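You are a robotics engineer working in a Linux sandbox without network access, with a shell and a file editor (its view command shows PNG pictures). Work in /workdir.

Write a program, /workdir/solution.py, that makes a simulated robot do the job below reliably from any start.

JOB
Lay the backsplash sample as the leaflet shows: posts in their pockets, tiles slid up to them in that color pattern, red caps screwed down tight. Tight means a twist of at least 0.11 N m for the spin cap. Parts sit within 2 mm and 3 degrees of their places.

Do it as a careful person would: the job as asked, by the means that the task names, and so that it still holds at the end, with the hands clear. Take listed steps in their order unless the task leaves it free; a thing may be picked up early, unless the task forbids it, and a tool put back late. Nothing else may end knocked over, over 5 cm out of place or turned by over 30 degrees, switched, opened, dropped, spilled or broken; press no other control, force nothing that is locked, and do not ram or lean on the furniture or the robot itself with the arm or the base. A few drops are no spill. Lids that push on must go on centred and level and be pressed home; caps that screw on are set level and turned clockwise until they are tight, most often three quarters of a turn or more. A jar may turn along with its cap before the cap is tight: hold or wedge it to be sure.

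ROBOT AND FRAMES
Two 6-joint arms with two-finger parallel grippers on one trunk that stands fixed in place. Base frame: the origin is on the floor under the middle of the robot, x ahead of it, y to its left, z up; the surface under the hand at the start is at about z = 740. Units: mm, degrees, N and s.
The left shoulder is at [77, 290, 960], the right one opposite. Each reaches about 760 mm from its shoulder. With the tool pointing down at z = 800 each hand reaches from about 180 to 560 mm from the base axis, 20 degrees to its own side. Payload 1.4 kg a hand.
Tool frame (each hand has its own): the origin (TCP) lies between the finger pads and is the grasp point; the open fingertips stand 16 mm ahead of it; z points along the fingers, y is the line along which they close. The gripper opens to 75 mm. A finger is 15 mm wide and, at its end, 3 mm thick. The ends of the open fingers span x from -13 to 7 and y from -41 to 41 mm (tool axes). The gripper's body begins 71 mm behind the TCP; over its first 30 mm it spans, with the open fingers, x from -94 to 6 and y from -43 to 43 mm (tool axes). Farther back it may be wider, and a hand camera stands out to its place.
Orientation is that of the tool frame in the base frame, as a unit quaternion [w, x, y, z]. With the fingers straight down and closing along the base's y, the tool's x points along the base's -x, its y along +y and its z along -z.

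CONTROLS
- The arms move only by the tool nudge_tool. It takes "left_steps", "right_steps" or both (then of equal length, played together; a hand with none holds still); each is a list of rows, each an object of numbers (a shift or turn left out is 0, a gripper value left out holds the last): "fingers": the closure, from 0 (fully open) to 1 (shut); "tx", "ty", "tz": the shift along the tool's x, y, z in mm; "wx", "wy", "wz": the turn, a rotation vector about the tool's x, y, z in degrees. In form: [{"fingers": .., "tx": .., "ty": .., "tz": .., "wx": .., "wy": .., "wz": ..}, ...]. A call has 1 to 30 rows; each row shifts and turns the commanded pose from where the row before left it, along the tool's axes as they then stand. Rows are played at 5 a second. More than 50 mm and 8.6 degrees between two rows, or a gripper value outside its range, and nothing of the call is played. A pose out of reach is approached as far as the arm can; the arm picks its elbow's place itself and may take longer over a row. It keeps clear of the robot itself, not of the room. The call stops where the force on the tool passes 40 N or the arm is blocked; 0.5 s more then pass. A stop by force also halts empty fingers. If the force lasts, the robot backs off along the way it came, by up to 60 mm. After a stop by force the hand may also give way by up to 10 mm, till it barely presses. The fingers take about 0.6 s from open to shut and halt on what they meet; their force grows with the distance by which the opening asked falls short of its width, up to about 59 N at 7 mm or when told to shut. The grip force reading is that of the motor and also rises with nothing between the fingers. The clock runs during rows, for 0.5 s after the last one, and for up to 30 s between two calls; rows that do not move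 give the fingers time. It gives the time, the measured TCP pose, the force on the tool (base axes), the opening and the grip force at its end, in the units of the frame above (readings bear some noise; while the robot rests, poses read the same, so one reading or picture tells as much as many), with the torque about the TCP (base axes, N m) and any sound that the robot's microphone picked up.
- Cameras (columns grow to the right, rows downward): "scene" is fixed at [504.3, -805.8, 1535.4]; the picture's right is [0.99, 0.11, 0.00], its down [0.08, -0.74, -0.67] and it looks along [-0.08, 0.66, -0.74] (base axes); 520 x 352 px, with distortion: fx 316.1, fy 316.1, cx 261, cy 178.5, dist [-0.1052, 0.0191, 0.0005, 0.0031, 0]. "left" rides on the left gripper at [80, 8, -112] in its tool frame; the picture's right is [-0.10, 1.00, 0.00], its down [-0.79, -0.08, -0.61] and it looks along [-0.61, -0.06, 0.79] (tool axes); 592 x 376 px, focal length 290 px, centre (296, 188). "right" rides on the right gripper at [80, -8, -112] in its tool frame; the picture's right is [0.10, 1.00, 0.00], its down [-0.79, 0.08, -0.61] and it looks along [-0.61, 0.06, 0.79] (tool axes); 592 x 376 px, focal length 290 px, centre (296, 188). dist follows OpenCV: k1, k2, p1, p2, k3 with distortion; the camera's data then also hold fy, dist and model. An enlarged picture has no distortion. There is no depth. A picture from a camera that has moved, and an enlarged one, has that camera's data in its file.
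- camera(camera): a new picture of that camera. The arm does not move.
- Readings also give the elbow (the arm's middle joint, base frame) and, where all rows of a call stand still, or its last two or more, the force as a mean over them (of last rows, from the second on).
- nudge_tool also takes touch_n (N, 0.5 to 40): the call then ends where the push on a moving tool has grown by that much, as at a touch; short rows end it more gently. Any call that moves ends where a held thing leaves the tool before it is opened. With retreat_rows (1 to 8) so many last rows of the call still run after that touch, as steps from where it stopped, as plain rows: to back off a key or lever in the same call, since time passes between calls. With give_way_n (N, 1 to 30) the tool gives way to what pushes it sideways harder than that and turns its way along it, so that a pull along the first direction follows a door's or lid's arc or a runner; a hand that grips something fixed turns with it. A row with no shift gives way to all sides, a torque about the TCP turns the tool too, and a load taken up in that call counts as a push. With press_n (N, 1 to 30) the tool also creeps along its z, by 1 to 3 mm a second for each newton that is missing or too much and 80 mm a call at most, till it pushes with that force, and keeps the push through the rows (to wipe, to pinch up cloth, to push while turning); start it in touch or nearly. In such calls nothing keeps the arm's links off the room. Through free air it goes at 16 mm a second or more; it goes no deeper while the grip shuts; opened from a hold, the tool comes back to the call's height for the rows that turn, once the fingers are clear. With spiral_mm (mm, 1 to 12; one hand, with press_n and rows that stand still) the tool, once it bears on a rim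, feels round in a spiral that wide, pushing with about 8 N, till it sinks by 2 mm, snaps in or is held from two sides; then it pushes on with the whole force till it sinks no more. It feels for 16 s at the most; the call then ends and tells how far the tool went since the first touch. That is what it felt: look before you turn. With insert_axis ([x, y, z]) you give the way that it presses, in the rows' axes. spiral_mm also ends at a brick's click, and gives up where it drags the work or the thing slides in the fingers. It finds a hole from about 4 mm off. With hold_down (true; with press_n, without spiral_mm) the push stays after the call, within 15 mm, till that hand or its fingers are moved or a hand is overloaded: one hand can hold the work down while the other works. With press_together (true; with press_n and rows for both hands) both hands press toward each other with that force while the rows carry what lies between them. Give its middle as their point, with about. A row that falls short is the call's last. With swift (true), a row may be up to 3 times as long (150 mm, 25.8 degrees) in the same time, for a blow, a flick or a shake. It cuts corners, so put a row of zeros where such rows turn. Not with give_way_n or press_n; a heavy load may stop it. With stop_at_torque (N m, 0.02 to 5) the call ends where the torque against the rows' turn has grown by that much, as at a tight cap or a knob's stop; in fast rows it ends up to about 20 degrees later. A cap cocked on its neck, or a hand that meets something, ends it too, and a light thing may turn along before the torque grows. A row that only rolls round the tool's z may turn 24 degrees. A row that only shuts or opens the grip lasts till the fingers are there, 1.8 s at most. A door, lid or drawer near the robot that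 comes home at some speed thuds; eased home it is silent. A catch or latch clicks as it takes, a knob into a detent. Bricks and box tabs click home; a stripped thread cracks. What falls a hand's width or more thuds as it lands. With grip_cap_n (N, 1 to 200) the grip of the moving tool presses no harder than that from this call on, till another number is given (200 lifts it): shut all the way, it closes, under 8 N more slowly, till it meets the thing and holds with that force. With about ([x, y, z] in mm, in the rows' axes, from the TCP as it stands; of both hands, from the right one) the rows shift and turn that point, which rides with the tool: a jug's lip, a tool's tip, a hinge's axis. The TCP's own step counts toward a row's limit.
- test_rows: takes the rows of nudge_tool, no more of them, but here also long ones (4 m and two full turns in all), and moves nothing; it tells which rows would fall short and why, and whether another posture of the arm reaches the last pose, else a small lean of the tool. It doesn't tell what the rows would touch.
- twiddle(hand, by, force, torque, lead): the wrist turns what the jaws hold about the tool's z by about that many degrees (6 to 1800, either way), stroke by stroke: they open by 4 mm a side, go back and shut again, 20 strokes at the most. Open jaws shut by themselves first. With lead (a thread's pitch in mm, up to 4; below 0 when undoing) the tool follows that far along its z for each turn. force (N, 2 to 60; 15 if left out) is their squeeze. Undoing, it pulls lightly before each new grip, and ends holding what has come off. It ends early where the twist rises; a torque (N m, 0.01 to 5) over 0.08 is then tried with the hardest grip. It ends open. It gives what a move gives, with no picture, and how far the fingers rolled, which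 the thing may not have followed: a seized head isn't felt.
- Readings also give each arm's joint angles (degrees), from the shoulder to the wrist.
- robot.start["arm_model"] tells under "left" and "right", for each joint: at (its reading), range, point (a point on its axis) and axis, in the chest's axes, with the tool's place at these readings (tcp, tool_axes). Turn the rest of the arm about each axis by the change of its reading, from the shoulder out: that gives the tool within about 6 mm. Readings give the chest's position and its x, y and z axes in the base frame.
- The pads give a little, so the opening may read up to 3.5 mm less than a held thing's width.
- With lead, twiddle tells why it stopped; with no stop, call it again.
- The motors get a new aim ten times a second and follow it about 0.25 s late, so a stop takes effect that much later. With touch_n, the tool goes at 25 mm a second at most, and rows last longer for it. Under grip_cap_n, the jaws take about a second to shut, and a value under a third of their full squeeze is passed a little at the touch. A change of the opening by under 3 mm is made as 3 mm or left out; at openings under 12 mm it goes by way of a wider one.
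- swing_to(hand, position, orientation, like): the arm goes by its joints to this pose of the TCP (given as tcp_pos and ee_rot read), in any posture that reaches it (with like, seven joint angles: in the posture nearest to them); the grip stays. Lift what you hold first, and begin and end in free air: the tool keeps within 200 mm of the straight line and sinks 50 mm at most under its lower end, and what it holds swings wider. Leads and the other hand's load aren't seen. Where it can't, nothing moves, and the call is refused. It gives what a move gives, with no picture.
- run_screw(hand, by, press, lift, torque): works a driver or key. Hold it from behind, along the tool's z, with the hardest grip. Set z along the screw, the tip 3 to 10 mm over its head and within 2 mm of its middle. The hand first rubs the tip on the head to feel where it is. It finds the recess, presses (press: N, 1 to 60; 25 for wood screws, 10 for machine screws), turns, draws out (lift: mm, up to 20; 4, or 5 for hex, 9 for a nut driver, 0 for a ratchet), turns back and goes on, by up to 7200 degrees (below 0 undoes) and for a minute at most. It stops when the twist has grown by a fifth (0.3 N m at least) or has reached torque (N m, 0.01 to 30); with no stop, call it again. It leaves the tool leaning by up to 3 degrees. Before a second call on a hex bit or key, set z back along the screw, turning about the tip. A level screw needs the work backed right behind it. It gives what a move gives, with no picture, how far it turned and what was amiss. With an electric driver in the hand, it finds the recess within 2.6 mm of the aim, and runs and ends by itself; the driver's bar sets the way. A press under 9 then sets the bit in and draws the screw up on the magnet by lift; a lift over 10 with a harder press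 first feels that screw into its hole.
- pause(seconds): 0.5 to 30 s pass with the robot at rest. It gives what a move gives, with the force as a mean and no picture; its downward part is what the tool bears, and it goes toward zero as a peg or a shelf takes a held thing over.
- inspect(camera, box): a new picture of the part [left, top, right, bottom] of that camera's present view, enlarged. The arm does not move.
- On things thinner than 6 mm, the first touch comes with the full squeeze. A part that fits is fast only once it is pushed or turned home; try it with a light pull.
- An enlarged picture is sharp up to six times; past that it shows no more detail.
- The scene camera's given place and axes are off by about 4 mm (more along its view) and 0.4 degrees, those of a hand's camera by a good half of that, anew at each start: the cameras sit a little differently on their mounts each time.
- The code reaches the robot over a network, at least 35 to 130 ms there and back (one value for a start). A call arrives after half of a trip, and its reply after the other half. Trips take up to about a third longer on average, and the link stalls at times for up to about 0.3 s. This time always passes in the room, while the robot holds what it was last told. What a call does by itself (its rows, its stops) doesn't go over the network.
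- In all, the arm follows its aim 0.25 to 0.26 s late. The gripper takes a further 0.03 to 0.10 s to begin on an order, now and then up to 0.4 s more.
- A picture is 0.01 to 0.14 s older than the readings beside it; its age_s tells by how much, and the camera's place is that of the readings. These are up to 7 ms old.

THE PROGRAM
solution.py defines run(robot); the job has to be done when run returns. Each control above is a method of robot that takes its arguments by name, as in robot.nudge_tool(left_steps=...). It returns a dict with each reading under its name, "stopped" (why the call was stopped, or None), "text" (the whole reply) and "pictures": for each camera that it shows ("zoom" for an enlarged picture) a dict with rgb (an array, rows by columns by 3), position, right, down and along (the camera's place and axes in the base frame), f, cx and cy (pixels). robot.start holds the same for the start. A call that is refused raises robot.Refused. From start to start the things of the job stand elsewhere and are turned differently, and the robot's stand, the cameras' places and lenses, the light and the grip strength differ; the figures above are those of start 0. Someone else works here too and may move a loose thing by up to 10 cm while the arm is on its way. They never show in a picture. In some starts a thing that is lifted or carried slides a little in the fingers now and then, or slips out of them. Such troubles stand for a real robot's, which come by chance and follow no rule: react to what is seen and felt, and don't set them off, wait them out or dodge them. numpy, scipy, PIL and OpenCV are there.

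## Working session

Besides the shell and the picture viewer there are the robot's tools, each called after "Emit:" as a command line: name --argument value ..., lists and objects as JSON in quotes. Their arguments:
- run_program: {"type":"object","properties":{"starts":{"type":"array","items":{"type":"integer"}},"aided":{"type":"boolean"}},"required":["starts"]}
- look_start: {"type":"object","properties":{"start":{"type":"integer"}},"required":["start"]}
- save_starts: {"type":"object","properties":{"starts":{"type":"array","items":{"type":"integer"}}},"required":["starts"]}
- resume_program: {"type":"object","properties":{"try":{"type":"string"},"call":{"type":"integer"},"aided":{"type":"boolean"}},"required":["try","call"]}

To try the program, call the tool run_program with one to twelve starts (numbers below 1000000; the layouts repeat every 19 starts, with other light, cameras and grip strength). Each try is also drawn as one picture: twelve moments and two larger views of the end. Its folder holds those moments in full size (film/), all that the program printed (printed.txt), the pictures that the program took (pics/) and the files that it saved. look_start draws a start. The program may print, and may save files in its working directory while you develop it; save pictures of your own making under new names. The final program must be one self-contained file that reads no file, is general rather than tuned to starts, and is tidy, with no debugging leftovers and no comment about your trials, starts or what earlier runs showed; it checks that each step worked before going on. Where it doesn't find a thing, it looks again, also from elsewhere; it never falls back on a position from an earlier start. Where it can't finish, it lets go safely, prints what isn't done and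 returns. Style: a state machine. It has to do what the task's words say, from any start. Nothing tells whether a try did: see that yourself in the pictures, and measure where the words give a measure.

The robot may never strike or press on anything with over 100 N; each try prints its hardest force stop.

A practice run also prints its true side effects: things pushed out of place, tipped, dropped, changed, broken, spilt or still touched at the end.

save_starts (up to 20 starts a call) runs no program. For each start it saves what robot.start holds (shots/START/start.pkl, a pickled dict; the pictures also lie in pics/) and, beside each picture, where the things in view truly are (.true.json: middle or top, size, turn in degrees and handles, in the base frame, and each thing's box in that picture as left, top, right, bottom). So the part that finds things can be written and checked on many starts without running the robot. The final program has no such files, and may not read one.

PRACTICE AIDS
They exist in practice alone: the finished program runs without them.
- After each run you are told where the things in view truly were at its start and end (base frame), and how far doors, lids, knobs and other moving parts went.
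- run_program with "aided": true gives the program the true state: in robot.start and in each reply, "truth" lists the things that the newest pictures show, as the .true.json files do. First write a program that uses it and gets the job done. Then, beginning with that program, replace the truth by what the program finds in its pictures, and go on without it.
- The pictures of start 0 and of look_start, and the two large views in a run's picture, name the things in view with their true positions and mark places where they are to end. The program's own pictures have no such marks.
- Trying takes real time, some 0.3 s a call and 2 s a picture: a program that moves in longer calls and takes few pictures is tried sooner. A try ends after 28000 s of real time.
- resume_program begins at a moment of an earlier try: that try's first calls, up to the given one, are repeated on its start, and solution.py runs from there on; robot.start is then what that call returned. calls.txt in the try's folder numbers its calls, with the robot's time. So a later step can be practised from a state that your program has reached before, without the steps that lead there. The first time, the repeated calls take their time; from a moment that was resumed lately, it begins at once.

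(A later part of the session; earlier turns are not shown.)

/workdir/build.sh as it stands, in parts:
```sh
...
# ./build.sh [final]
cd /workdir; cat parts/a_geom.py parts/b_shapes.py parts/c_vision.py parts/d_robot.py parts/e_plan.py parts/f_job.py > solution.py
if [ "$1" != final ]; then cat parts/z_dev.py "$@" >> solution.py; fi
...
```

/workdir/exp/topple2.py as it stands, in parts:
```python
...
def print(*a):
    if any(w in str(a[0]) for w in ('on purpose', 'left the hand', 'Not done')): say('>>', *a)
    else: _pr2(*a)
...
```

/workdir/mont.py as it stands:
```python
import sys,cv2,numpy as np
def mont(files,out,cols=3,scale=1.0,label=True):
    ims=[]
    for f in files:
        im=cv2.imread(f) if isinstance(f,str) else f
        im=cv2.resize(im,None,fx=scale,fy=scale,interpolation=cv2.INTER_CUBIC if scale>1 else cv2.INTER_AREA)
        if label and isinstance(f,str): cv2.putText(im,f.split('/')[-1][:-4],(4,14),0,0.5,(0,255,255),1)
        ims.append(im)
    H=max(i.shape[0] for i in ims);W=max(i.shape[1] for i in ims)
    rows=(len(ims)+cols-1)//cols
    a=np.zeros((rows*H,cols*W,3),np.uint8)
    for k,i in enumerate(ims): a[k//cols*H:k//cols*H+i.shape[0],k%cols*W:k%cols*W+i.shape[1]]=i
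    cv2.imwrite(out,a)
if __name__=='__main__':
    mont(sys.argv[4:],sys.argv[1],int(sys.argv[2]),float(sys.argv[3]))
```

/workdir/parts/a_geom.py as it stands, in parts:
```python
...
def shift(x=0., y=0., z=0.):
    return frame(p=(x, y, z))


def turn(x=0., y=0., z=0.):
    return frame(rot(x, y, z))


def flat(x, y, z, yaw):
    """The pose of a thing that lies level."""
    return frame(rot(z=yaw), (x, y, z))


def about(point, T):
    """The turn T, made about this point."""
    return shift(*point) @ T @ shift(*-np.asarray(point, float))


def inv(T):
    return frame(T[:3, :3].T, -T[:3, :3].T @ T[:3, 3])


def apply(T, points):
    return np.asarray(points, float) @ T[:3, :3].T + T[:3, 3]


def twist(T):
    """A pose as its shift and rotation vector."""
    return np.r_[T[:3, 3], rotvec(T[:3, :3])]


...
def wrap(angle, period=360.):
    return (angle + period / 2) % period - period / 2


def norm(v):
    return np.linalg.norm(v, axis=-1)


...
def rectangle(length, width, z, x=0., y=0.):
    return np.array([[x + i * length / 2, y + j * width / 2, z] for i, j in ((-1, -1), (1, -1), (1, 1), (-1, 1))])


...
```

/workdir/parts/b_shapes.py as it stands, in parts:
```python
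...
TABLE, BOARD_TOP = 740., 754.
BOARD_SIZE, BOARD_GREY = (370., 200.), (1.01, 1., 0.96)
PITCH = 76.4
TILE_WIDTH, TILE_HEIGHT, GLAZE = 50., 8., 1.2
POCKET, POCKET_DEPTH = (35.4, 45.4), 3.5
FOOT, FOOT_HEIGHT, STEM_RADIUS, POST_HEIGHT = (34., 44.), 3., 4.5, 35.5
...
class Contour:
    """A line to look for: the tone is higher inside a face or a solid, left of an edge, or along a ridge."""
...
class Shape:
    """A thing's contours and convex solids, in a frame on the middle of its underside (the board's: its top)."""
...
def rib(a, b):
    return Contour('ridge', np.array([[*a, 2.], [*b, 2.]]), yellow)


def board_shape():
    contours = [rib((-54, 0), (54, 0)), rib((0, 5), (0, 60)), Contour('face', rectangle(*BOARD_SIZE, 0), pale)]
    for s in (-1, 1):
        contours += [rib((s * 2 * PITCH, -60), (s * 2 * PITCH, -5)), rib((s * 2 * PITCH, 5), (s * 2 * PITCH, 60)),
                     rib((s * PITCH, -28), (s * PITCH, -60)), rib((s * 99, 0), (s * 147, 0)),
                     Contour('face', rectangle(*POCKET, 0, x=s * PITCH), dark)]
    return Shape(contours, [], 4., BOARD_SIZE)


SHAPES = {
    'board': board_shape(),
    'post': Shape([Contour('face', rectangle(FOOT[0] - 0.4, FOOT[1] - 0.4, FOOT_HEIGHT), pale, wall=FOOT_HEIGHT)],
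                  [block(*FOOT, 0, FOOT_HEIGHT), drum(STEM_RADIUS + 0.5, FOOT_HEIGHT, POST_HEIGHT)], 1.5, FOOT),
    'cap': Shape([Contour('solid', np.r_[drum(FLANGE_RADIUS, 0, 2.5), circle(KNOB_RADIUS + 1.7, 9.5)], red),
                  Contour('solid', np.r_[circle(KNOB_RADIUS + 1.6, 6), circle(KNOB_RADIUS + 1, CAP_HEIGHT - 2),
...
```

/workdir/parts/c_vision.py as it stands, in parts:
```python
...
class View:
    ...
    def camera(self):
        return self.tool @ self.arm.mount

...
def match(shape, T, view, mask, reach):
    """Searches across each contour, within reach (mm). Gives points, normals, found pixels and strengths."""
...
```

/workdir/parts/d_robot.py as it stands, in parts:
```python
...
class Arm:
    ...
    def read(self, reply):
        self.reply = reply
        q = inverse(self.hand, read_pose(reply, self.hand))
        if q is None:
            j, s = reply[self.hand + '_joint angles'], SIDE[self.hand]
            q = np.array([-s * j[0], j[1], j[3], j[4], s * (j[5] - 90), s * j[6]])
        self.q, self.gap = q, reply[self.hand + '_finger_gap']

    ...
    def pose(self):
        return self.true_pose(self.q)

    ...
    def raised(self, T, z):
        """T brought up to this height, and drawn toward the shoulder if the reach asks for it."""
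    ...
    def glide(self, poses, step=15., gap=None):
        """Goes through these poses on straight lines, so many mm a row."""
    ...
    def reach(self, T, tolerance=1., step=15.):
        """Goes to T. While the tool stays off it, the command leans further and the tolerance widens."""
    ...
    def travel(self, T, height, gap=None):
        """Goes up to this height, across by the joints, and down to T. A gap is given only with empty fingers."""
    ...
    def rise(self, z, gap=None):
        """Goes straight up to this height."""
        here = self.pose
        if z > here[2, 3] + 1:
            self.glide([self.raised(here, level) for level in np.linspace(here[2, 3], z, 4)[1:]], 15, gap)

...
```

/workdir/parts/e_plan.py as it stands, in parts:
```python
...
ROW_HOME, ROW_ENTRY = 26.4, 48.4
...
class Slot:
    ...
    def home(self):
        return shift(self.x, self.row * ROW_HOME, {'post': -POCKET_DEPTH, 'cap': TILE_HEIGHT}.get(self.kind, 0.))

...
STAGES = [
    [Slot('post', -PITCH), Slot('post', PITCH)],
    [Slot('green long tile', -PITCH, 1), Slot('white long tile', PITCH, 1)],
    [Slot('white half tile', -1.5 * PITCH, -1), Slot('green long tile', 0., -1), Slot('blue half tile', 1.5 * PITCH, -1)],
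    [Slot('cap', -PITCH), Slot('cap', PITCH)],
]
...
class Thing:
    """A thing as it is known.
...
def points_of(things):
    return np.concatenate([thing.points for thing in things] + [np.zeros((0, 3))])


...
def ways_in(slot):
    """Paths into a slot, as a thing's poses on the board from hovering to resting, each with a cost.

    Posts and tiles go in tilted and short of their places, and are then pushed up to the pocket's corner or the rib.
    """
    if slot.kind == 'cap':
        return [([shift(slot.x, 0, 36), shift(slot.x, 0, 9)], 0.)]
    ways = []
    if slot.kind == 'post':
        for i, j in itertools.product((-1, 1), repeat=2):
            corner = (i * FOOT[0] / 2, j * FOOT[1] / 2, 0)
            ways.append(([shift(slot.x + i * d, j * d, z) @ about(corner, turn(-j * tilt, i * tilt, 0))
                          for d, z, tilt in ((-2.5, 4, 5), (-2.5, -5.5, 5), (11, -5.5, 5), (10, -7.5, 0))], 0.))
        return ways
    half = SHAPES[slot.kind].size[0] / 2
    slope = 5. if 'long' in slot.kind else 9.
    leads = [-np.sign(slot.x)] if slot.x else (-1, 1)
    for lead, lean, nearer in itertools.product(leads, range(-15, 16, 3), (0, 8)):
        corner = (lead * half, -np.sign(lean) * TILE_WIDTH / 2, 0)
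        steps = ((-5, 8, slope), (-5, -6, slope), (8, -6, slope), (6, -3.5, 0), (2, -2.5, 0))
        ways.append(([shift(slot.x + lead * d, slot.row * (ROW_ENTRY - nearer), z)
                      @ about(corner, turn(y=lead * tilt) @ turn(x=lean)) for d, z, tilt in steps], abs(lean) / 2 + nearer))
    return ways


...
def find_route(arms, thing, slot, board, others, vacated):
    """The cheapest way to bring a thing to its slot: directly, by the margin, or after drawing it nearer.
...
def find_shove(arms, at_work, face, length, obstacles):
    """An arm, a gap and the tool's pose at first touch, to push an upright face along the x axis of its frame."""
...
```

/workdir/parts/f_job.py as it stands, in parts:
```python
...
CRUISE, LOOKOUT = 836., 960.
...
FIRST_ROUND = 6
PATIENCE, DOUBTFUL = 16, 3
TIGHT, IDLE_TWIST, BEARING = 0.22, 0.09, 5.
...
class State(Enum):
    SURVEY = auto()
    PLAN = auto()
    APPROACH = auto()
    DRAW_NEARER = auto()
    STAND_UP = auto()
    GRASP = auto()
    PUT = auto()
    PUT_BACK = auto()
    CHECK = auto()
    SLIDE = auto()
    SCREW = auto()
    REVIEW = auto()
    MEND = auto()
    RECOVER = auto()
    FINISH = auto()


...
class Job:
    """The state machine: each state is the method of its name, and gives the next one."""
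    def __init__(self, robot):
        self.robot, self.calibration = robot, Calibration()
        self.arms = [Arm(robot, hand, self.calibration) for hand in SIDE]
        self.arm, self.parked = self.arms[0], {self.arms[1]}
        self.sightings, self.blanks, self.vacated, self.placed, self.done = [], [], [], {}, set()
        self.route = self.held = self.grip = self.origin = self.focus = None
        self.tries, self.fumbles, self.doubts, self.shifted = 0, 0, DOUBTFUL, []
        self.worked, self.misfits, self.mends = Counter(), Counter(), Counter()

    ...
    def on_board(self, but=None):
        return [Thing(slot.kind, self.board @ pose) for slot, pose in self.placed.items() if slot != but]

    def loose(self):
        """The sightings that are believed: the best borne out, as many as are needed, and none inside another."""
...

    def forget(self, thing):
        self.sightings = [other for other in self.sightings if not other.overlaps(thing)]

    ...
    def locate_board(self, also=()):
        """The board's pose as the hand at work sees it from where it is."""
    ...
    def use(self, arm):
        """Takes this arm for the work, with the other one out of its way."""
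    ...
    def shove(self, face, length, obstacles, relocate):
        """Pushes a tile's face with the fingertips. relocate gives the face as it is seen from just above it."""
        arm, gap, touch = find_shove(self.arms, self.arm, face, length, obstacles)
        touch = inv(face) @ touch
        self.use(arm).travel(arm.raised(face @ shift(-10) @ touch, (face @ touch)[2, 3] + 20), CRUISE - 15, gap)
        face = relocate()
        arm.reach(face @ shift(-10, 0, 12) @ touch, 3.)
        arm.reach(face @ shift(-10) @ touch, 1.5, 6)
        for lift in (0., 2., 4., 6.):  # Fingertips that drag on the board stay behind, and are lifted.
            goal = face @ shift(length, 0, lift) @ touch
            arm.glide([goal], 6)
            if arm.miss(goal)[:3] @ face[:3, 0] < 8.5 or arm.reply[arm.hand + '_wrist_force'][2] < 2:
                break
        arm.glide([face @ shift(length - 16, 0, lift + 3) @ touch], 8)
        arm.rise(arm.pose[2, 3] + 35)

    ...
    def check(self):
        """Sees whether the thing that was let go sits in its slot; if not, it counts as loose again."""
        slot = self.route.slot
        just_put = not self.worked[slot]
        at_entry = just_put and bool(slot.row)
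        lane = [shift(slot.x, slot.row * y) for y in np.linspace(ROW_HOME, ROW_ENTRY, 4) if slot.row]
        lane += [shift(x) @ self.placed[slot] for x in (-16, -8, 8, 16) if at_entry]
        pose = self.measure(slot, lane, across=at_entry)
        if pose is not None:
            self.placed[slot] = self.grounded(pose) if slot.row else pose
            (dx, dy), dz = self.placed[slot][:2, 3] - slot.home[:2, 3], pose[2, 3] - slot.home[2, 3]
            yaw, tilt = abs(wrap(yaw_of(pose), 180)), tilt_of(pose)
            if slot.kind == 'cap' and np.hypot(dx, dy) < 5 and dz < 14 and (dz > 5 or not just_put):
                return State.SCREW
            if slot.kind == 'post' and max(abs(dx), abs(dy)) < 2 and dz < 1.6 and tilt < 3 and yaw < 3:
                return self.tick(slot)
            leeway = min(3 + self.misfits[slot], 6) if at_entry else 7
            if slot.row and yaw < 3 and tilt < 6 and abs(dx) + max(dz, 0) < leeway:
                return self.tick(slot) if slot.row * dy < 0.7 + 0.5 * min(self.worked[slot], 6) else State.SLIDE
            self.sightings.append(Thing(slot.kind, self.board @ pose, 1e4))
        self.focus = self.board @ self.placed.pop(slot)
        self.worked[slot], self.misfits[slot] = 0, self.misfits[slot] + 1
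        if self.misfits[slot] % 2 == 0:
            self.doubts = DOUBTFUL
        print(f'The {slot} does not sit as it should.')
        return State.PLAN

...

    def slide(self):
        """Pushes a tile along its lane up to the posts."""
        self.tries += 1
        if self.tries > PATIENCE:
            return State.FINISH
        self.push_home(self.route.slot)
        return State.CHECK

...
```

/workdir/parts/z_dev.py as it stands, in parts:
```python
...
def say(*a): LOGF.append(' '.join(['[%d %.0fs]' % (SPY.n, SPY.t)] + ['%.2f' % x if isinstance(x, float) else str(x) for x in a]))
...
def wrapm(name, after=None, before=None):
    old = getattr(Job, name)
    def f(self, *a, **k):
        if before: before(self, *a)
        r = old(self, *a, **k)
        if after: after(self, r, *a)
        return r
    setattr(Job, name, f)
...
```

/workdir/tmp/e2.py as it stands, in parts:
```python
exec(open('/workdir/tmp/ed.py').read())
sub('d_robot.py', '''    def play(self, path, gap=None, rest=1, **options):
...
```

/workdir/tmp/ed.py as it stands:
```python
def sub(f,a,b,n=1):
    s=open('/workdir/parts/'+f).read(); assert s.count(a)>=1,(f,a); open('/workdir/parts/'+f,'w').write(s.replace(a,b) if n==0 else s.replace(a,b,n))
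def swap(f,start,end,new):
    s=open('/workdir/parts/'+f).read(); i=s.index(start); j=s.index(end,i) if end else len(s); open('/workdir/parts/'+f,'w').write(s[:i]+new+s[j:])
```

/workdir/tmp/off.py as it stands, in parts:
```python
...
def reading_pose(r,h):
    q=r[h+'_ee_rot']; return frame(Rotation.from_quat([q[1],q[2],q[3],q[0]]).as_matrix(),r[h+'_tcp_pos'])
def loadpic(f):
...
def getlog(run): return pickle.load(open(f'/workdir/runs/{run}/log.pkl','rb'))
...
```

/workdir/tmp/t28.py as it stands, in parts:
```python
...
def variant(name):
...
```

```bash
cd /workdir; cp -r parts tmp/parts_043; python3 - <<'E'
exec(open('/workdir/tmp/ed.py').read())
sub('b_shapes.py',"PITCH = 76.4\n","PITCH = 76.4\nRIB_START, SHORT_RIB_START, RIB_END = 5., 28., 60.\n")
swap('b_shapes.py',"def board_shape():","SHAPES = {",'''def board_shape():
    contours = [rib((-54, 0), (54, 0)), rib((0, RIB_START), (0, RIB_END)), Contour('face', rectangle(*BOARD_SIZE, 0), pale)]
    for x in (-PITCH, PITCH):
        contours += [rib((2 * x, -RIB_END), (2 * x, -RIB_START)), rib((2 * x, RIB_START), (2 * x, RIB_END)),
                     rib((x, -SHORT_RIB_START), (x, -RIB_END)), rib((np.sign(x) * 99, 0), (np.sign(x) * 147, 0)),
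                     Contour('face', rectangle(*POCKET, 0, x=x), dark)]
    return Shape(contours, [], 4., BOARD_SIZE)


''')
swap('e_plan.py',"    leads = [-np.sign(slot.x)] if slot.x else (-1, 1)","    return ways\n\n\ndef ways_aside",'''    leads = [-np.sign(slot.x)] if slot.row > 0 else (-1, 1)
    for lead, lean, nearer in itertools.product(leads, range(-15, 16, 3), (0, 8)):
        corner, outward = (lead * half, -np.sign(lean) * TILE_WIDTH / 2, 0), lead * slot.x > 0
        lowest = ROW_ENTRY - nearer + slot.row * corner[1]
        rib_start = RIB_START if outward or slot.row > 0 else SHORT_RIB_START
        over_rib = max(rib_start - lowest, lowest - RIB_END) * np.tan(np.radians(abs(lean)))
        steps = ((-5, 8, slope), (-5, -6, slope), (8, -6, slope), (6, -3.5, 0), (2, -2.5, 0))
        ways.append(([shift(slot.x + lead * d, slot.row * (ROW_ENTRY - nearer), z)
                      @ about(corner, turn(y=lead * tilt) @ turn(x=lean)) for d, z, tilt in steps],
                     abs(lean) / 2 + nearer + 2 * outward + 8 * max(over_rib - 1.3, 0)))
''')
sub('e_plan.py','''    Posts and tiles go in tilted and short of their places, and are then pushed up to the pocket's corner or the rib.
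''','''    Posts and tiles go in tilted and short of their places, and are then pushed up to the pocket's corner or a rib.
    A tile may lean sideways for the sake of reach, at the risk that its edge passes over the rib.
''')
sub('f_job.py',"    CHECK = auto()\n","    CHECK = auto()\n    DRAG = auto()\n")
sub('f_job.py','''            self.sightings.append(Thing(slot.kind, self.board @ pose, 1e4))
''','''            thing = Thing(slot.kind, self.board @ pose, 1e4)
            if at_entry and yaw < 10 and self.drags[slot] < DRAGS and not self.can_retake(thing, slot):
                return State.DRAG
            self.sightings.append(thing)
''')
sub('f_job.py','''    def slide(self):
''','''    def drag(self):
        """Presses the fingertips on a tile that rides on a rib, where no hand can grip it, and drags it into its lane."""
        slot = self.route.slot
        self.drags[slot] += 1
        x, y = self.placed[slot][:2, 3]
        top, length = flat(x, y, TILE_HEIGHT, 180 * (x > slot.x)), abs(x - slot.x) + 10
        arm, gap, touch = find_shove(self.arms, self.arm, self.board @ top, length, points_of(self.on_board(but=slot)))
        self.use(arm).travel(arm.raised(touch, touch[2, 3] + 20), CRUISE - 15, gap)
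        touch = inv(self.board @ top) @ touch
        top = self.locate_board() @ top
        arm.reach(top @ shift(z=8) @ touch, 2.)
        arm.glide([top @ shift(along, 0, -1.5 * BEARING) @ touch for along in (0, length)], 4)
        arm.rise(arm.pose[2, 3] + 35)
        return State.CHECK

    def slide(self):
''')
sub('f_job.py','''    def forget(self, thing):
''','''    def can_retake(self, thing, slot):
        others = self.loose() + self.on_board(but=slot)
        return find_route(self.arms, thing, slot, self.board, others, self.vacated).cost < np.inf

    def forget(self, thing):
''')
sub('f_job.py',"self.worked, self.misfits, self.mends = Counter(), Counter(), Counter()","self.worked, self.misfits, self.drags, self.mends = Counter(), Counter(), Counter(), Counter()")
sub('f_job.py',"PATIENCE, DOUBTFUL = 16, 3","PATIENCE, DOUBTFUL, DRAGS = 16, 3, 4")
E
cat > exp/rib.py <<'E'


# experiment: every tile is first let go off its lane, onto a rib, and may not be taken again
RNG = np.random.default_rng(); SPOILT = set()
_put = Job.put
def tile_truth(job, slot):
    T = job.robot.camera(camera='scene').get('truth', []); b = [t for t in T if 'backer' in t['name']]
    if not b: return None
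    B = flat(*b[0]['centre'][:2], BOARD_TOP, b[0]['yaw'])
    P = [np.r_[apply(inv(B), t['centre']) - slot.home[:3, 3], wrap(t['yaw'] - b[0]['yaw'], 180)] for t in T if t['name'] == slot.kind]
    P = [p for p in P if norm(p[:2]) < 60]
    return P[0] if P else None
def _dput(self):
    ro = self.route
    if ro.slot.row and not ro.aside and ro.slot not in SPOILT:
        SPOILT.add(ro.slot); side = RNG.choice([-1, 1]); d = RNG.uniform(2.5, 7)
        if any(s.row == ro.slot.row and (s.x - ro.slot.x) * side > 0 and abs(s.x - ro.slot.x) < 160 for s in self.placed): d = 1.9
        yaw = RNG.choice([0, 0, -3, 3]) * (d > 2)
        new = []
        for way, cost in ro.ways:
            w = way[-1].copy(); w[0, 3] = ro.slot.x + side * d; w = w @ turn(z=yaw)
            new.append(([shift(z=12) @ w, shift(z=1) @ w], cost))
        ro.ways = new; say('SPOILT', ro.slot, side * d, float(yaw))
    return _put(self)
Job.put = _dput
Job.can_retake = lambda self, thing, slot: self.drags[slot] >= 3
def _after(j, r):
    s = j.route.slot
    if s.row and (not j.worked[s] or r is State.PLAN): print('CHK', str(s)[:16], r.name, twist(inv(s.home) @ j.placed[s]) if s in j.placed else None, 'true', tile_truth(j, s))
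wrapm('check', _after)
STAGES.pop()
E
./build.sh exp/rib.py; awk 'length>124{print FILENAME": "FNR}' parts/[a-f]*.py; cd tmp; python3 t105.py | cut -c1-190 | egrep '^( 4| 9|10|15|17) '
```

```text
 4 [534 -80 -80]: | green l c 9 l-12      re999 | white l c 7 l -9      re999 | blue ha c 0 l  0      re  0 | white h c 1 l  0      re  1 | green l c 0 l  0      re  0
 9 [540 -12 -84]: | green l c 4 l  0      re  6 | white l c 9 l-12      re999 | blue ha c 0 l  0      re  0 | white h c 1 l  0      re  1 | green l c 1 l  0      re  1
10 [ 545 -120   91]: | green l c 1 l  0      re  1 | white l NONE | blue ha c20 l 15N out re999 | white h c 4 l  6      re999 | green l c 6 l  3      re999
15 [ 448 -131    8]: | green l c 1 l  0      re  1 | white l c 7 l  6      re  1 | blue ha c 1 l  0      re  1 | white h c 1 l  0      re  0 | green l c 0 l  0      re  0
17 [531 -49 -99]: | green l c11 l-15      re999 | white l c 3 l  0      re  3 | blue ha c 0 l  0      re  0 | white h c 1 l  0      re  1 | green l c 1 l  0      re  1
```

Emit:
run_program --starts '[10,4,17,9]' --aided true

```text
start 10: the program ran to its end; ended at 764 s after 590 calls; force stops 0; side effects: none; picture: runs/045_start10/film.png
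truly, at the start (base frame, mm): tile backer board middle [545.0, -120.0, 749.0], turned 91.0 degrees; green long tile middle [600.0, -473.0, 758.0], turned -98.0 degrees; white long tile middle [653.0, 188.0, 758.0], turned -92.0 degrees; green long tile middle [573.0, 191.0, 758.0], turned -92.0 degrees; white half tile middle [521.0, -462.0, 758.0], turned -98.0 degrees; blue half tile middle [441.0, -452.0, 758.0], turned -98.0 degrees; leveling post middle [442.0, 277.0, 764.0], turned 15.0 degrees; leveling post middle [354.0, -421.0, 764.0], turned 127.0 degrees; spin cap middle [506.0, 271.0, 760.0], turned 156.0 degrees; spin cap middle [457.0, -537.0, 760.0], turned -176.0 degrees; right tile board middle [486.0, -458.0, 747.0], turned -98.0 degrees; left tile board middle [538.0, 193.0, 747.0], turned -92.0 degrees
truly, at the end (base frame, mm): tile backer board middle [545.0, -120.0, 749.0], turned 91.0 degrees; green long tile middle [571.0, -119.0, 758.0], turned 91.0 degrees; white long tile middle [518.0, -44.0, 758.0], turned -89.0 degrees; green long tile middle [521.0, -197.0, 758.0], turned -89.0 degrees; white half tile middle [574.0, -234.0, 758.0], turned -89.0 degrees; blue half tile middle [569.0, -4.0, 758.0], turned 91.0 degrees; leveling post middle [544.0, -44.0, 768.0], turned -89.0 degrees; leveling post middle [547.0, -196.0, 768.0], turned -89.0 degrees; spin cap middle [505.0, 271.0, 760.0], turned 156.0 degrees; spin cap middle [457.0, -537.0, 760.0], turned -176.0 degrees; right tile board middle [486.0, -458.0, 747.0], turned -98.0 degrees; left tile board middle [538.0, 193.0, 747.0], turned -92.0 degrees
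[85] The right post does not sit as it should.
[192] CHK rear left green  DRAG [-2.3 21.6  0.  -0.9  1.6 -0. ] true [-2.8 22.   6.   0. ]
[204] CHK rear left green  DRAG [-1.9 21.7  0.  -0.4  1.5  0.1] true [-1.8 22.   6.   0. ]
[215] CHK rear left green  DRAG [-1.7 21.8  0.  -0.4  1.6  0.1] true [-1.8 22.   6.   0. ]
[225] The rear left green long tile does not sit as it should.
[226] CHK rear left green  PLAN None true [-1.8 22.   6.   0. ]
[254] CHK rear left green  SLIDE [ 0.4 22.4  0.  -1.3  0.1  0.3] true [ 0.2 21.9  4.   1. ]
[268] CHK rear left green  PLAN [-0.3 -0.6  0.  -0.2  0.   0. ] true [-0.2 -1.1  4.   0. ]
[322] CHK rear right white SLIDE [-0.5 22.   0.  -0.3  0.  -0. ] true [-0.6 21.3  4.   0. ]
[336] CHK rear right white PLAN [ 1.2 -0.1  0.   0.2  0.4 -0.1] true [ 0.1 -0.7  4.   0. ]
[367] CHK front right blue DRAG [ -5.2 -22.5   0.   -2.    3.4   2.8] true [ -4.4 -20.5   6.    3. ]
[378] CHK front right blue SLIDE [  0.2 -24.7   0.   -2.    0.3   0.6] true [  0.5 -26.6   4.    1. ]
[392] CHK front right blue PLAN [-0.  -0.1  0.   1.3 -0.5  0.8] true [1.  0.4 4.  0. ]
[422] CHK front left white DRAG [  2.4 -22.6   0.   -0.8  -3.2  -2.3] true [  1.7 -21.6   6.   -2. ]
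[433] CHK front left white DRAG [  2.3 -22.8   0.   -0.7  -3.3  -2.3] true [  1.7 -21.6   6.   -2. ]
[445] CHK front left white SLIDE [  2.1 -23.2   0.   -0.7  -3.2  -2.2] true [  1.7 -21.6   6.   -2. ]
[459] CHK front left white PLAN [-0.3  0.5  0.   0.1  0.1  0. ] true [ 0.1 -0.6  4.   0. ]
[507] CHK front middle gre DRAG [  3.1 -21.2   0.   -1.   -1.8   0.1] true [  3.2 -20.7   6.    0. ]
[518] CHK front middle gre DRAG [  3.1 -21.5   0.   -0.9  -1.7   0. ] true [  3.2 -20.7   6.    0. ]
[529] CHK front middle gre DRAG [  3.  -21.7   0.   -0.9  -1.6  -0. ] true [  3.2 -20.7   6.    0. ]
[539] The front middle green long tile does not sit as it should.
[540] CHK front middle gre PLAN None true [  3.2 -21.7   6.    0. ]
[573] CHK front middle gre SLIDE [ -0.6 -21.1   0.   -1.1  -0.    0.1] true [  0.1 -22.6   4.    0. ]
[587] CHK front middle gre PLAN [-0.2  0.6  0.   1.  -0.  -0.1] true [0.5 0.4 4.  0. ]
[589] Not done: left cap, right cap.
front middle g 0.5 0.4 z4.0 y0.0; rear right whi 0.1 -0.7 z4.0 y0.0; rear left gree -0.2 -1.1 z4.0 y0.0; front left whi 0.1 -0.6 z4.0 y0.0; front right bl 1.0 0.4 z4.0 y0.0; right post -0.4 -0.3 z14.0 y0.0; left post 0.4 -0.7 z14.0 y0.0; right cap 315.2 33.2 z6.0 ; left cap -339.0 95.3 z6.0 
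standoffs

start 4: the program ran to its end; ended at 440 s after 313 calls; force stops 0; side effects: none; picture: runs/045_start4/film.png
truly, at the start (base frame, mm): tile backer board middle [534.0, -80.0, 749.0], turned -80.0 degrees; green long tile middle [610.0, -395.0, 758.0], turned -90.0 degrees; white long tile middle [610.0, 242.0, 758.0], turned -99.0 degrees; green long tile middle [531.0, 255.0, 758.0], turned -99.0 degrees; white half tile middle [530.0, -395.0, 758.0], turned -90.0 degrees; blue half tile middle [450.0, -395.0, 758.0], turned -90.0 degrees; leveling post middle [402.0, 180.0, 762.0], turned 149.0 degrees; leveling post middle [501.0, -491.0, 762.0], turned 49.0 degrees; spin cap middle [334.0, 198.0, 759.0], turned -14.0 degrees; spin cap middle [333.0, -479.0, 758.0], turned 137.0 degrees; left tile board middle [496.0, 261.0, 747.0], turned -99.0 degrees; right tile board middle [495.0, -395.0, 747.0], turned -90.0 degrees
truly, at the end (base frame, mm): tile backer board middle [534.0, -80.0, 749.0], turned -80.0 degrees; green long tile middle [610.0, -395.0, 758.0], turned -90.0 degrees; white long tile middle [595.0, -149.0, 760.0], turned -77.0 degrees; green long tile middle [548.0, 0.0, 758.0], turned 100.0 degrees; white half tile middle [530.0, -395.0, 758.0], turned -90.0 degrees; blue half tile middle [450.0, -395.0, 758.0], turned -90.0 degrees; leveling post middle [520.0, -4.0, 768.0], turned 100.0 degrees; leveling post middle [546.0, -156.0, 768.0], turned 100.0 degrees; spin cap middle [334.0, 198.0, 759.0], turned -14.0 degrees; spin cap middle [333.0, -479.0, 758.0], turned 137.0 degrees; right tile board middle [495.0, -395.0, 747.0], turned -90.0 degrees; left tile board middle [496.0, 261.0,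 747.0], turned -99.0 degrees
[154] CHK rear left green  DRAG [-5.  23.8  0.   1.9  2.1  1. ] true [-5.5 21.6  6.   0. ]
[167] CHK rear left green  SLIDE [-0.6 23.1  0.   1.9 -0.2 -0.4] true [ 0.3 25.6  4.   0. ]
[180] CHK rear left green  PLAN [-0.8  0.5  0.  -0.5 -0.4  0.5] true [0.  1.3 4.  0. ]
[246] CHK rear right white DRAG [ 4.  22.2  0.   0.1 -1.6  2.8] true [ 3.9 20.4  6.   3. ]
[258] CHK rear right white DRAG [ 3.3 22.3  0.   0.  -1.7  2.8] true [ 3.9 20.4  6.   3. ]
[270] CHK rear right white DRAG [ 2.4 23.2  0.   0.  -1.7  2.7] true [ 3.1 21.5  6.   3. ]
[280] The rear right white long tile does not sit as it should.
[281] CHK rear right white PLAN None true [ 2.1 21.7  6.   3. ]
[281] Setback in PLAN: there is no way to bring a white long tile to its place.
[289] Setback in PLAN: there is no way to bring a white long tile to its place.
[296] Setback in PLAN: there is no way to bring a white long tile to its place.
[303] Setback in PLAN: there is no way to bring a white long tile to its place.
[310] Setback in PLAN: there is no way to bring a white long tile to its place.
[312] Not done: rear right white long tile, front left white half tile, front middle green long tile, front right blue half tile, left cap, right cap.
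front middle g 323.4 46.5 z4.0 y-10.0; rear right whi 2.1 21.7 z6.0 y3.0; rear left gree 0.0 1.3 z4.0 y0.0; front left whi 424.1 -32.2 z4.0 y-10.0; front right bl 181.0 -111.0 z4.0 y-10.0; left post -0.9 -0.6 z14.0 y0.0; right post 0.5 -1.4 z14.0 y0.0; left cap -232.1 -148.7 z5.0 ; right cap 281.6 -267.2 z4.0 
standoffs

start 17: the program ran to its end; ended at 562 s after 384 calls; force stops 0; side effects: none; picture: runs/045_start17/film.png
truly, at the start (base frame, mm): tile backer board middle [531.0, -49.0, 749.0], turned -99.0 degrees; green long tile middle [617.0, -400.0, 758.0], turned -99.0 degrees; white long tile middle [610.0, 255.0, 758.0], turned -90.0 degrees; green long tile middle [530.0, 255.0, 758.0], turned -90.0 degrees; white half tile middle [538.0, -387.0, 758.0], turned -99.0 degrees; blue half tile middle [459.0, -374.0, 758.0], turned -99.0 degrees; leveling post middle [456.0, 249.0, 764.0], turned -62.0 degrees; leveling post middle [391.0, -466.0, 761.0], turned -122.0 degrees; spin cap middle [361.0, 353.0, 758.0], turned 77.0 degrees; spin cap middle [431.0, -295.0, 760.0], turned 67.0 degrees; right tile board middle [504.0, -381.0, 747.0], turned -99.0 degrees; left tile board middle [495.0, 255.0, 747.0], turned -90.0 degrees
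truly, at the end (base frame, mm): tile backer board middle [531.0, -49.0, 749.0], turned -99.0 degrees; green long tile middle [617.0, -400.0, 758.0], turned -99.0 degrees; white long tile middle [545.0, -128.0, 758.0], turned 81.0 degrees; green long tile middle [591.0, 18.0, 760.0], turned -96.0 degrees; white half tile middle [538.0, -387.0, 758.0], turned -99.0 degrees; blue half tile middle [459.0, -374.0, 758.0], turned -99.0 degrees; leveling post middle [542.0, 28.0, 768.0], turned -99.0 degrees; leveling post middle [519.0, -125.0, 768.0], turned 82.0 degrees; spin cap middle [361.0, 353.0, 758.0], turned 77.0 degrees; spin cap middle [431.0, -295.0, 760.0], turned 67.0 degrees; right tile board middle [504.0, -381.0, 747.0], turned -99.0 degrees; left tile board middle [495.0, 255.0, 747.0], turned -90.0 degrees
[154] CHK rear left green  DRAG [ 5.3 22.1  0.   1.2 -1.6  3. ] true [ 4.3 19.9  6.   3. ]
[165] CHK rear left green  DRAG [ 5.6 22.9  0.   1.9 -1.1  3.8] true [ 4.1 20.9  6.   3. ]
[177] CHK rear left green  DRAG [ 4.7 24.   0.   1.9 -1.   4. ] true [ 3.  21.7  6.   3. ]
[187] The rear left green long tile does not sit as it should.
[188] CHK rear left green  PLAN None true [ 2.8 22.7  6.   3. ]
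[222] Setback in PUT: the white long tile is not in the hand as it was taken.
[281] CHK rear right white DRAG [ 5.2 22.4  0.   0.2 -1.5  3.1] true [ 4.1 21.8  6.   3. ]
[294] CHK rear right white DRAG [ 2.2 24.1  0.   0.2 -1.5  3. ] true [ 1.8 23.4  6.   3. ]
[305] CHK rear right white SLIDE [ 1.5 25.1  0.   0.3 -1.5  2.9] true [ 0.6 24.3  6.   3. ]
[319] CHK rear right white PLAN [ 0.6 -0.9  0.   0.5 -0.1 -0. ] true [-0.6 -0.2  4.   0. ]
[322] Setback in PLAN: there is no way to bring a green long tile to its place.
[338] Setback in PLAN: there is no way to bring a green long tile to its place.
[351] Setback in PLAN: there is no way to bring a green long tile to its place.
[365] Setback in PLAN: there is no way to bring a green long tile to its place.
[383] Not done: rear left green long tile, front left white half tile, front middle green long tile, front right blue half tile, left cap, right cap.
front middle g 333.2 166.2 z4.0 y0.0; rear right whi -0.6 -0.2 z4.0 y0.0; rear left gree 0.8 22.4 z6.0 y3.0; front left whi 447.3 86.2 z4.0 y0.0; front right bl 217.7 6.1 z4.0 y0.0; left post -1.4 -1.2 z14.0 y0.0; right post 0.5 0.0 z14.0 y1.0; left cap -294.1 -230.8 z4.0 ; right cap 182.2 -60.3 z6.0 
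standoffs

start 9: the program ran to its end; ended at 700 s after 537 calls; force stops 0; side effects: none; picture: runs/045_start9/film.png
truly, at the start (base frame, mm): tile backer board middle [540.0, -12.0, 749.0], turned -84.0 degrees; green long tile middle [632.0, -314.0, 758.0], turned -69.0 degrees; white long tile middle [616.0, 318.0, 758.0], turned -85.0 degrees; green long tile middle [536.0, 311.0, 758.0], turned -85.0 degrees; white half tile middle [557.0, -343.0, 758.0], turned -69.0 degrees; blue half tile middle [482.0, -371.0, 758.0], turned -69.0 degrees; leveling post middle [415.0, 397.0, 762.0], turned -172.0 degrees; leveling post middle [523.0, -253.0, 762.0], turned -120.0 degrees; spin cap middle [338.0, 301.0, 758.0], turned 74.0 degrees; spin cap middle [568.0, -420.0, 760.0], turned -146.0 degrees; right tile board middle [525.0, -355.0, 747.0], turned -69.0 degrees; left tile board middle [501.0, 308.0, 747.0], turned -85.0 degrees
truly, at the end (base frame, mm): tile backer board middle [540.0, -12.0, 749.0], turned -84.0 degrees; green long tile middle [514.0, -14.0, 758.0], turned 96.0 degrees; white long tile middle [573.0, -85.0, 758.0], turned 96.0 degrees; green long tile middle [560.0, 67.0, 758.0], turned -83.0 degrees; white half tile middle [502.0, 100.0, 758.0], turned 96.0 degrees; blue half tile middle [526.0, -129.0, 758.0], turned 96.0 degrees; leveling post middle [532.0, 65.0, 768.0], turned -84.0 degrees; leveling post middle [548.0, -88.0, 768.0], turned -84.0 degrees; spin cap middle [568.0, -420.0, 760.0], turned -146.0 degrees; left tile board middle [501.0, 308.0, 747.0], turned -85.0 degrees; right tile board middle [524.0, -356.0, 747.0], turned -69.0 degrees
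[144] CHK rear left green  DRAG [ 6.1 24.   0.   1.4 -1.4  0.2] true [ 5.1 22.3  6.   0. ]
[156] CHK rear left green  DRAG [ 4.6 25.   0.   1.4 -1.3  0.4] true [ 4.2 23.4  6.   0. ]
[168] CHK rear left green  DRAG [ 3.5 26.   0.   1.3 -1.4  0.2] true [ 3.3 24.5  6.   0. ]
[179] The rear left green long tile does not sit as it should.
[180] CHK rear left green  PLAN None true [ 3.4 25.5  6.   0. ]
[214] CHK rear left green  SLIDE [ 0.2 22.   0.   1.5  0.2  0.7] true [ 0.1 22.8  4.   0. ]
[228] CHK rear left green  PLAN [-0.6  1.1  0.  -0.3 -0.1  1.1] true [-0.1  1.7  4.   1. ]
[308] CHK rear right white SLIDE [-0.6 19.3  0.   0.1 -0.2 -0.4] true [-0.1 19.9  4.   0. ]
[322] CHK rear right white PLAN [ 0.2 -0.8  0.  -0.2  0.2  0.2] true [-0.4 -1.2  4.   0. ]
[350] CHK front right blue DRAG [  4.1 -21.9   0.    1.9  -3.3   3.6] true [  3.9 -23.3   6.    3. ]
[362] CHK front right blue SLIDE [  0.7 -23.1   0.    1.7  -0.7   0.3] true [ -1.1 -22.7   4.    0. ]
[376] CHK front right blue PLAN [ 1.   1.1  0.   0.4  1.1 -0. ] true [-0.7  0.4  4.   0. ]
[447] CHK front left white DRAG [  4.4 -19.3   0.    0.7  -3.1  -2.8] true [  3.1 -20.2   6.   -3. ]
[459] CHK front left white SLIDE [  1.1 -19.    0.    0.3   0.1  -0.4] true [ -0.8 -18.8   4.   -1. ]
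[472] CHK front left white PLAN [-0.7  0.7  0.  -0.5  0.7 -0.2] true [-0.8  0.3  4.   0. ]
[520] CHK front middle gre SLIDE [ -0.  -21.8   0.    1.    0.1   0.1] true [ -1.  -21.8   4.    0. ]
[534] CHK front middle gre PLAN [-0.5  0.4  0.   0.7  0.1 -0.1] true [-0.7  0.3  4.   0. ]
[536] Not done: left cap, right cap.
front middle g -0.7 0.3 z4.0 y0.0; rear right whi -0.4 -1.2 z4.0 y0.0; rear left gree -0.1 1.7 z4.0 y1.0; front left whi -0.8 0.3 z4.0 y0.0; front right bl 0.3 0.2 z4.0 y0.0; left post -1.0 0.1 z14.0 y0.0; right post 0.0 0.0 z14.0 y0.0; left cap -256.0 -168.2 z4.0 ; right cap 332.3 -14.8 z6.0 
standoffs
```

```bash
cd /workdir/tmp; cat > t106.py <<'E'
from off import *
import re
for run in ('045_start10','045_start4','045_start17','045_start9'):
    L=getlog(run);txt=open(f'../runs/{run}/log.txt').read().split('\n');M={m['n']:m for m in L['moves']};log={l['n']:l for l in L['log']}
    for i,t in enumerate(txt):
        if ' DRAG ' in t and 'CHK' not in t:
            n0=int(re.match(r'\[(\d+)',t)[1]);n1=next(int(re.match(r'\[(\d+)',u)[1]) for u in txt[i:] if ' CHECK' in u)
            m=M[n1-1];h=m['hand'];a=log[n1-2]['r'];b=log[n1-1]['r']
            print(run,n0,txt[i+1][txt[i+1].index(']')+1:],'moved',np.array(b[h+'_tcp_pos'])-a[h+'_tcp_pos'],'miss',m['miss'][:3],'F',a[h+'_wrist_force'],b[h+'_wrist_force'])
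E
python3 t106.py
```

```text
045_start10 192   shove right 0.00 tilt 0.00 moved [-0.3  6.5 -6.5] miss [ 1.44  6.64 -7.07] F [-3.5, -0.3, 0.1] [-4.8, -3.0, 2.9]
045_start10 204   shove right 0.00 tilt 0.00 moved [-0.9  5.1 -7.5] miss [ 2.09  7.27 -7.17] F [-0.1, 0.6, 1.4] [-6.7, -2.6, 3.3]
045_start10 215   shove right 0.00 tilt 0.00 moved [-0.7  5.5 -8.4] miss [ 1.57  7.3  -7.2 ] F [0.4, 0.1, 0.9] [1.0, -0.4, 3.6]
045_start10 367   shove right 0.00 tilt 35.39 moved [ 6.  14.2 -6.3] miss [-5.38  1.96 -7.27] F [0.2, 0.4, 0.0] [-1.2, -0.1, 1.8]
045_start10 422   shove right 0.00 tilt 22.00 moved [ 0.  -4.4 -5.2] miss [ 1.3  -8.02 -9.21] F [1.3, 0.6, 0.5] [-3.0, 1.7, 3.2]
045_start10 433   shove right 0.00 tilt 22.00 moved [ 1.4 -3.7 -4.3] miss [-0.8  -8.86 -9.54] F [2.7, 0.6, -0.7] [3.0, 2.1, 1.0]
045_start10 507   shove right 0.00 tilt 32.00 moved [ 5.1 -4.  -4.4] miss [-3.86 -9.43 -9.95] F [1.1, -0.3, 1.0] [3.4, 2.0, 0.9]
045_start10 518   shove right 0.00 tilt 32.00 moved [ 3.8 -3.5 -5.1] miss [-2.35 -9.76 -9.93] F [0.4, 0.0, 0.9] [3.3, 2.7, 1.9]
045_start10 529   shove right 0.00 tilt 32.00 moved [ 4.6 -4.1 -4.5] miss [-3.21 -8.66 -9.91] F [0.6, 0.6, 1.5] [2.2, 2.2, 0.8]
045_start4 154   shove left 0.00 tilt 32.88 moved [  6.8 -12.8  -7.1] miss [-4.07 -2.   -6.65] F [4.6, -2.8, -0.1] [-3.7, 3.6, 2.4]
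045_start4 246   shove right 0.00 tilt 22.00 moved [-0.8  5.  -6.8] miss [-1.71  8.84 -8.13] F [7.6, 1.2, 0.3] [-2.0, -1.8, 3.4]
045_start4 258   shove right 0.00 tilt 22.00 moved [-0.7  6.3 -6.8] miss [-0.74  6.99 -7.9 ] F [4.2, 2.8, -0.6] [-5.2, -2.2, 3.0]
045_start4 270   shove right 0.00 tilt 22.00 moved [-0.2  7.8 -5.7] miss [-0.5   4.62 -8.37] F [0.6, -0.2, 1.5] [-2.7, -1.4, 0.9]
045_start17 154   shove left 0.00 tilt 32.88 moved [ 4.3  2.9 -4. ] miss [ -1.85  11.98 -10.87] F [-1.5, 0.7, -0.6] [0.5, -1.6, 0.5]
045_start17 165   shove left 0.00 tilt 32.88 moved [ 5.1  4.  -4.5] miss [ -2.54  12.03 -10.18] F [-3.7, 2.2, 0.3] [4.0, -3.0, 0.8]
045_start17 177   shove left 0.00 tilt 32.88 moved [ 4.3  3.5 -6.1] miss [ -1.96  11.32 -10.2 ] F [2.4, -3.2, 1.1] [4.4, -3.4, 1.0]
045_start17 281   shove right 0.00 tilt 22.00 moved [ 3.8  8.1 -4. ] miss [-1.18  7.36 -9.64] F [2.9, 1.5, -1.3] [-1.8, -2.0, 1.9]
045_start17 294   shove right 0.00 tilt 22.00 moved [ 0.2  5.2 -5.4] miss [ 2.91  7.8  -9.11] F [0.7, -0.1, 0.9] [-5.1, -3.2, 3.5]
045_start9 144   shove left 0.00 tilt 32.00 moved [ 4.8  9.6 -3.9] miss [ -6.69   6.98 -10.51] F [1.6, -0.2, 0.0] [3.5, -2.4, 0.2]
045_start9 156   shove left 0.00 tilt 32.00 moved [ 2.1  3.6 -4.2] miss [ -4.35  11.8  -10.4 ] F [-6.0, 3.1, 0.4] [3.1, -3.7, 0.4]
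045_start9 168   shove left 0.00 tilt 32.00 moved [ 1.1  1.7 -3.8] miss [ -2.41  11.46 -10.75] F [-3.6, 1.6, -0.6] [4.6, -4.5, 1.4]
045_start9 350   shove right 0.00 tilt 12.00 moved [-1.   9.1 -7.4] miss [-0.15  5.75 -6.63] F [4.2, 0.6, -0.7] [-3.9, -3.0, 2.3]
045_start9 447   shove left 30.00 tilt 0.00 moved [  0.7  11.3 -10.6] miss [-2.35  3.13 -5.04] F [0.4, 0.0, -0.4] [3.0, -3.4, 0.5]
```

```bash
cd /workdir; python3 - <<'E'
exec(open('/workdir/tmp/ed.py').read())
sub('f_job.py',"abs(x - slot.x) + 10\n","abs(x - slot.x) + 30\n")
s=open('exp/rib.py').read()
s=s.replace("STAGES.pop()","""STAGES.pop()
_drag = Job.drag
def _end_push(self):
    slot = self.route.slot
    if VARIANT[0] == 0:
        r = _drag(self); l = SPY.log[-2]['r']; print('  top drag, miss', MOVES[-2]['miss'][:3], l[self.arm.hand + '_wrist_force']); return r
    self.drags[slot] += 1
    x, y = self.placed[slot][:2, 3]
    side = np.sign(x - slot.x)
    beside = any(other.row == slot.row and 0 < (other.x - slot.x) * side < 160 for other in self.placed)
    face = flat(x + side * SHAPES[slot.kind].size[0] / 2, y + slot.row * 15 * beside, 4, 180 * (side > 0))
    self.shove(self.board @ face, abs(x - slot.x) + 10, points_of(self.on_board(but=slot)), lambda: self.locate_board() @ face)
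    print('  end push', beside)
    return State.CHECK
Job.drag = _end_push
VARIANT = [int(open('/workdir/tmp/variant.txt').read())]
""")
s=s.replace("if s.row and (not j.worked[s] or r is State.PLAN)","if s.row and not j.worked[s]")
open('exp/rib.py','w').write(s)
E
echo 0 > tmp/variant.txt; ./build.sh exp/rib.py
```

```text
(no output)
```

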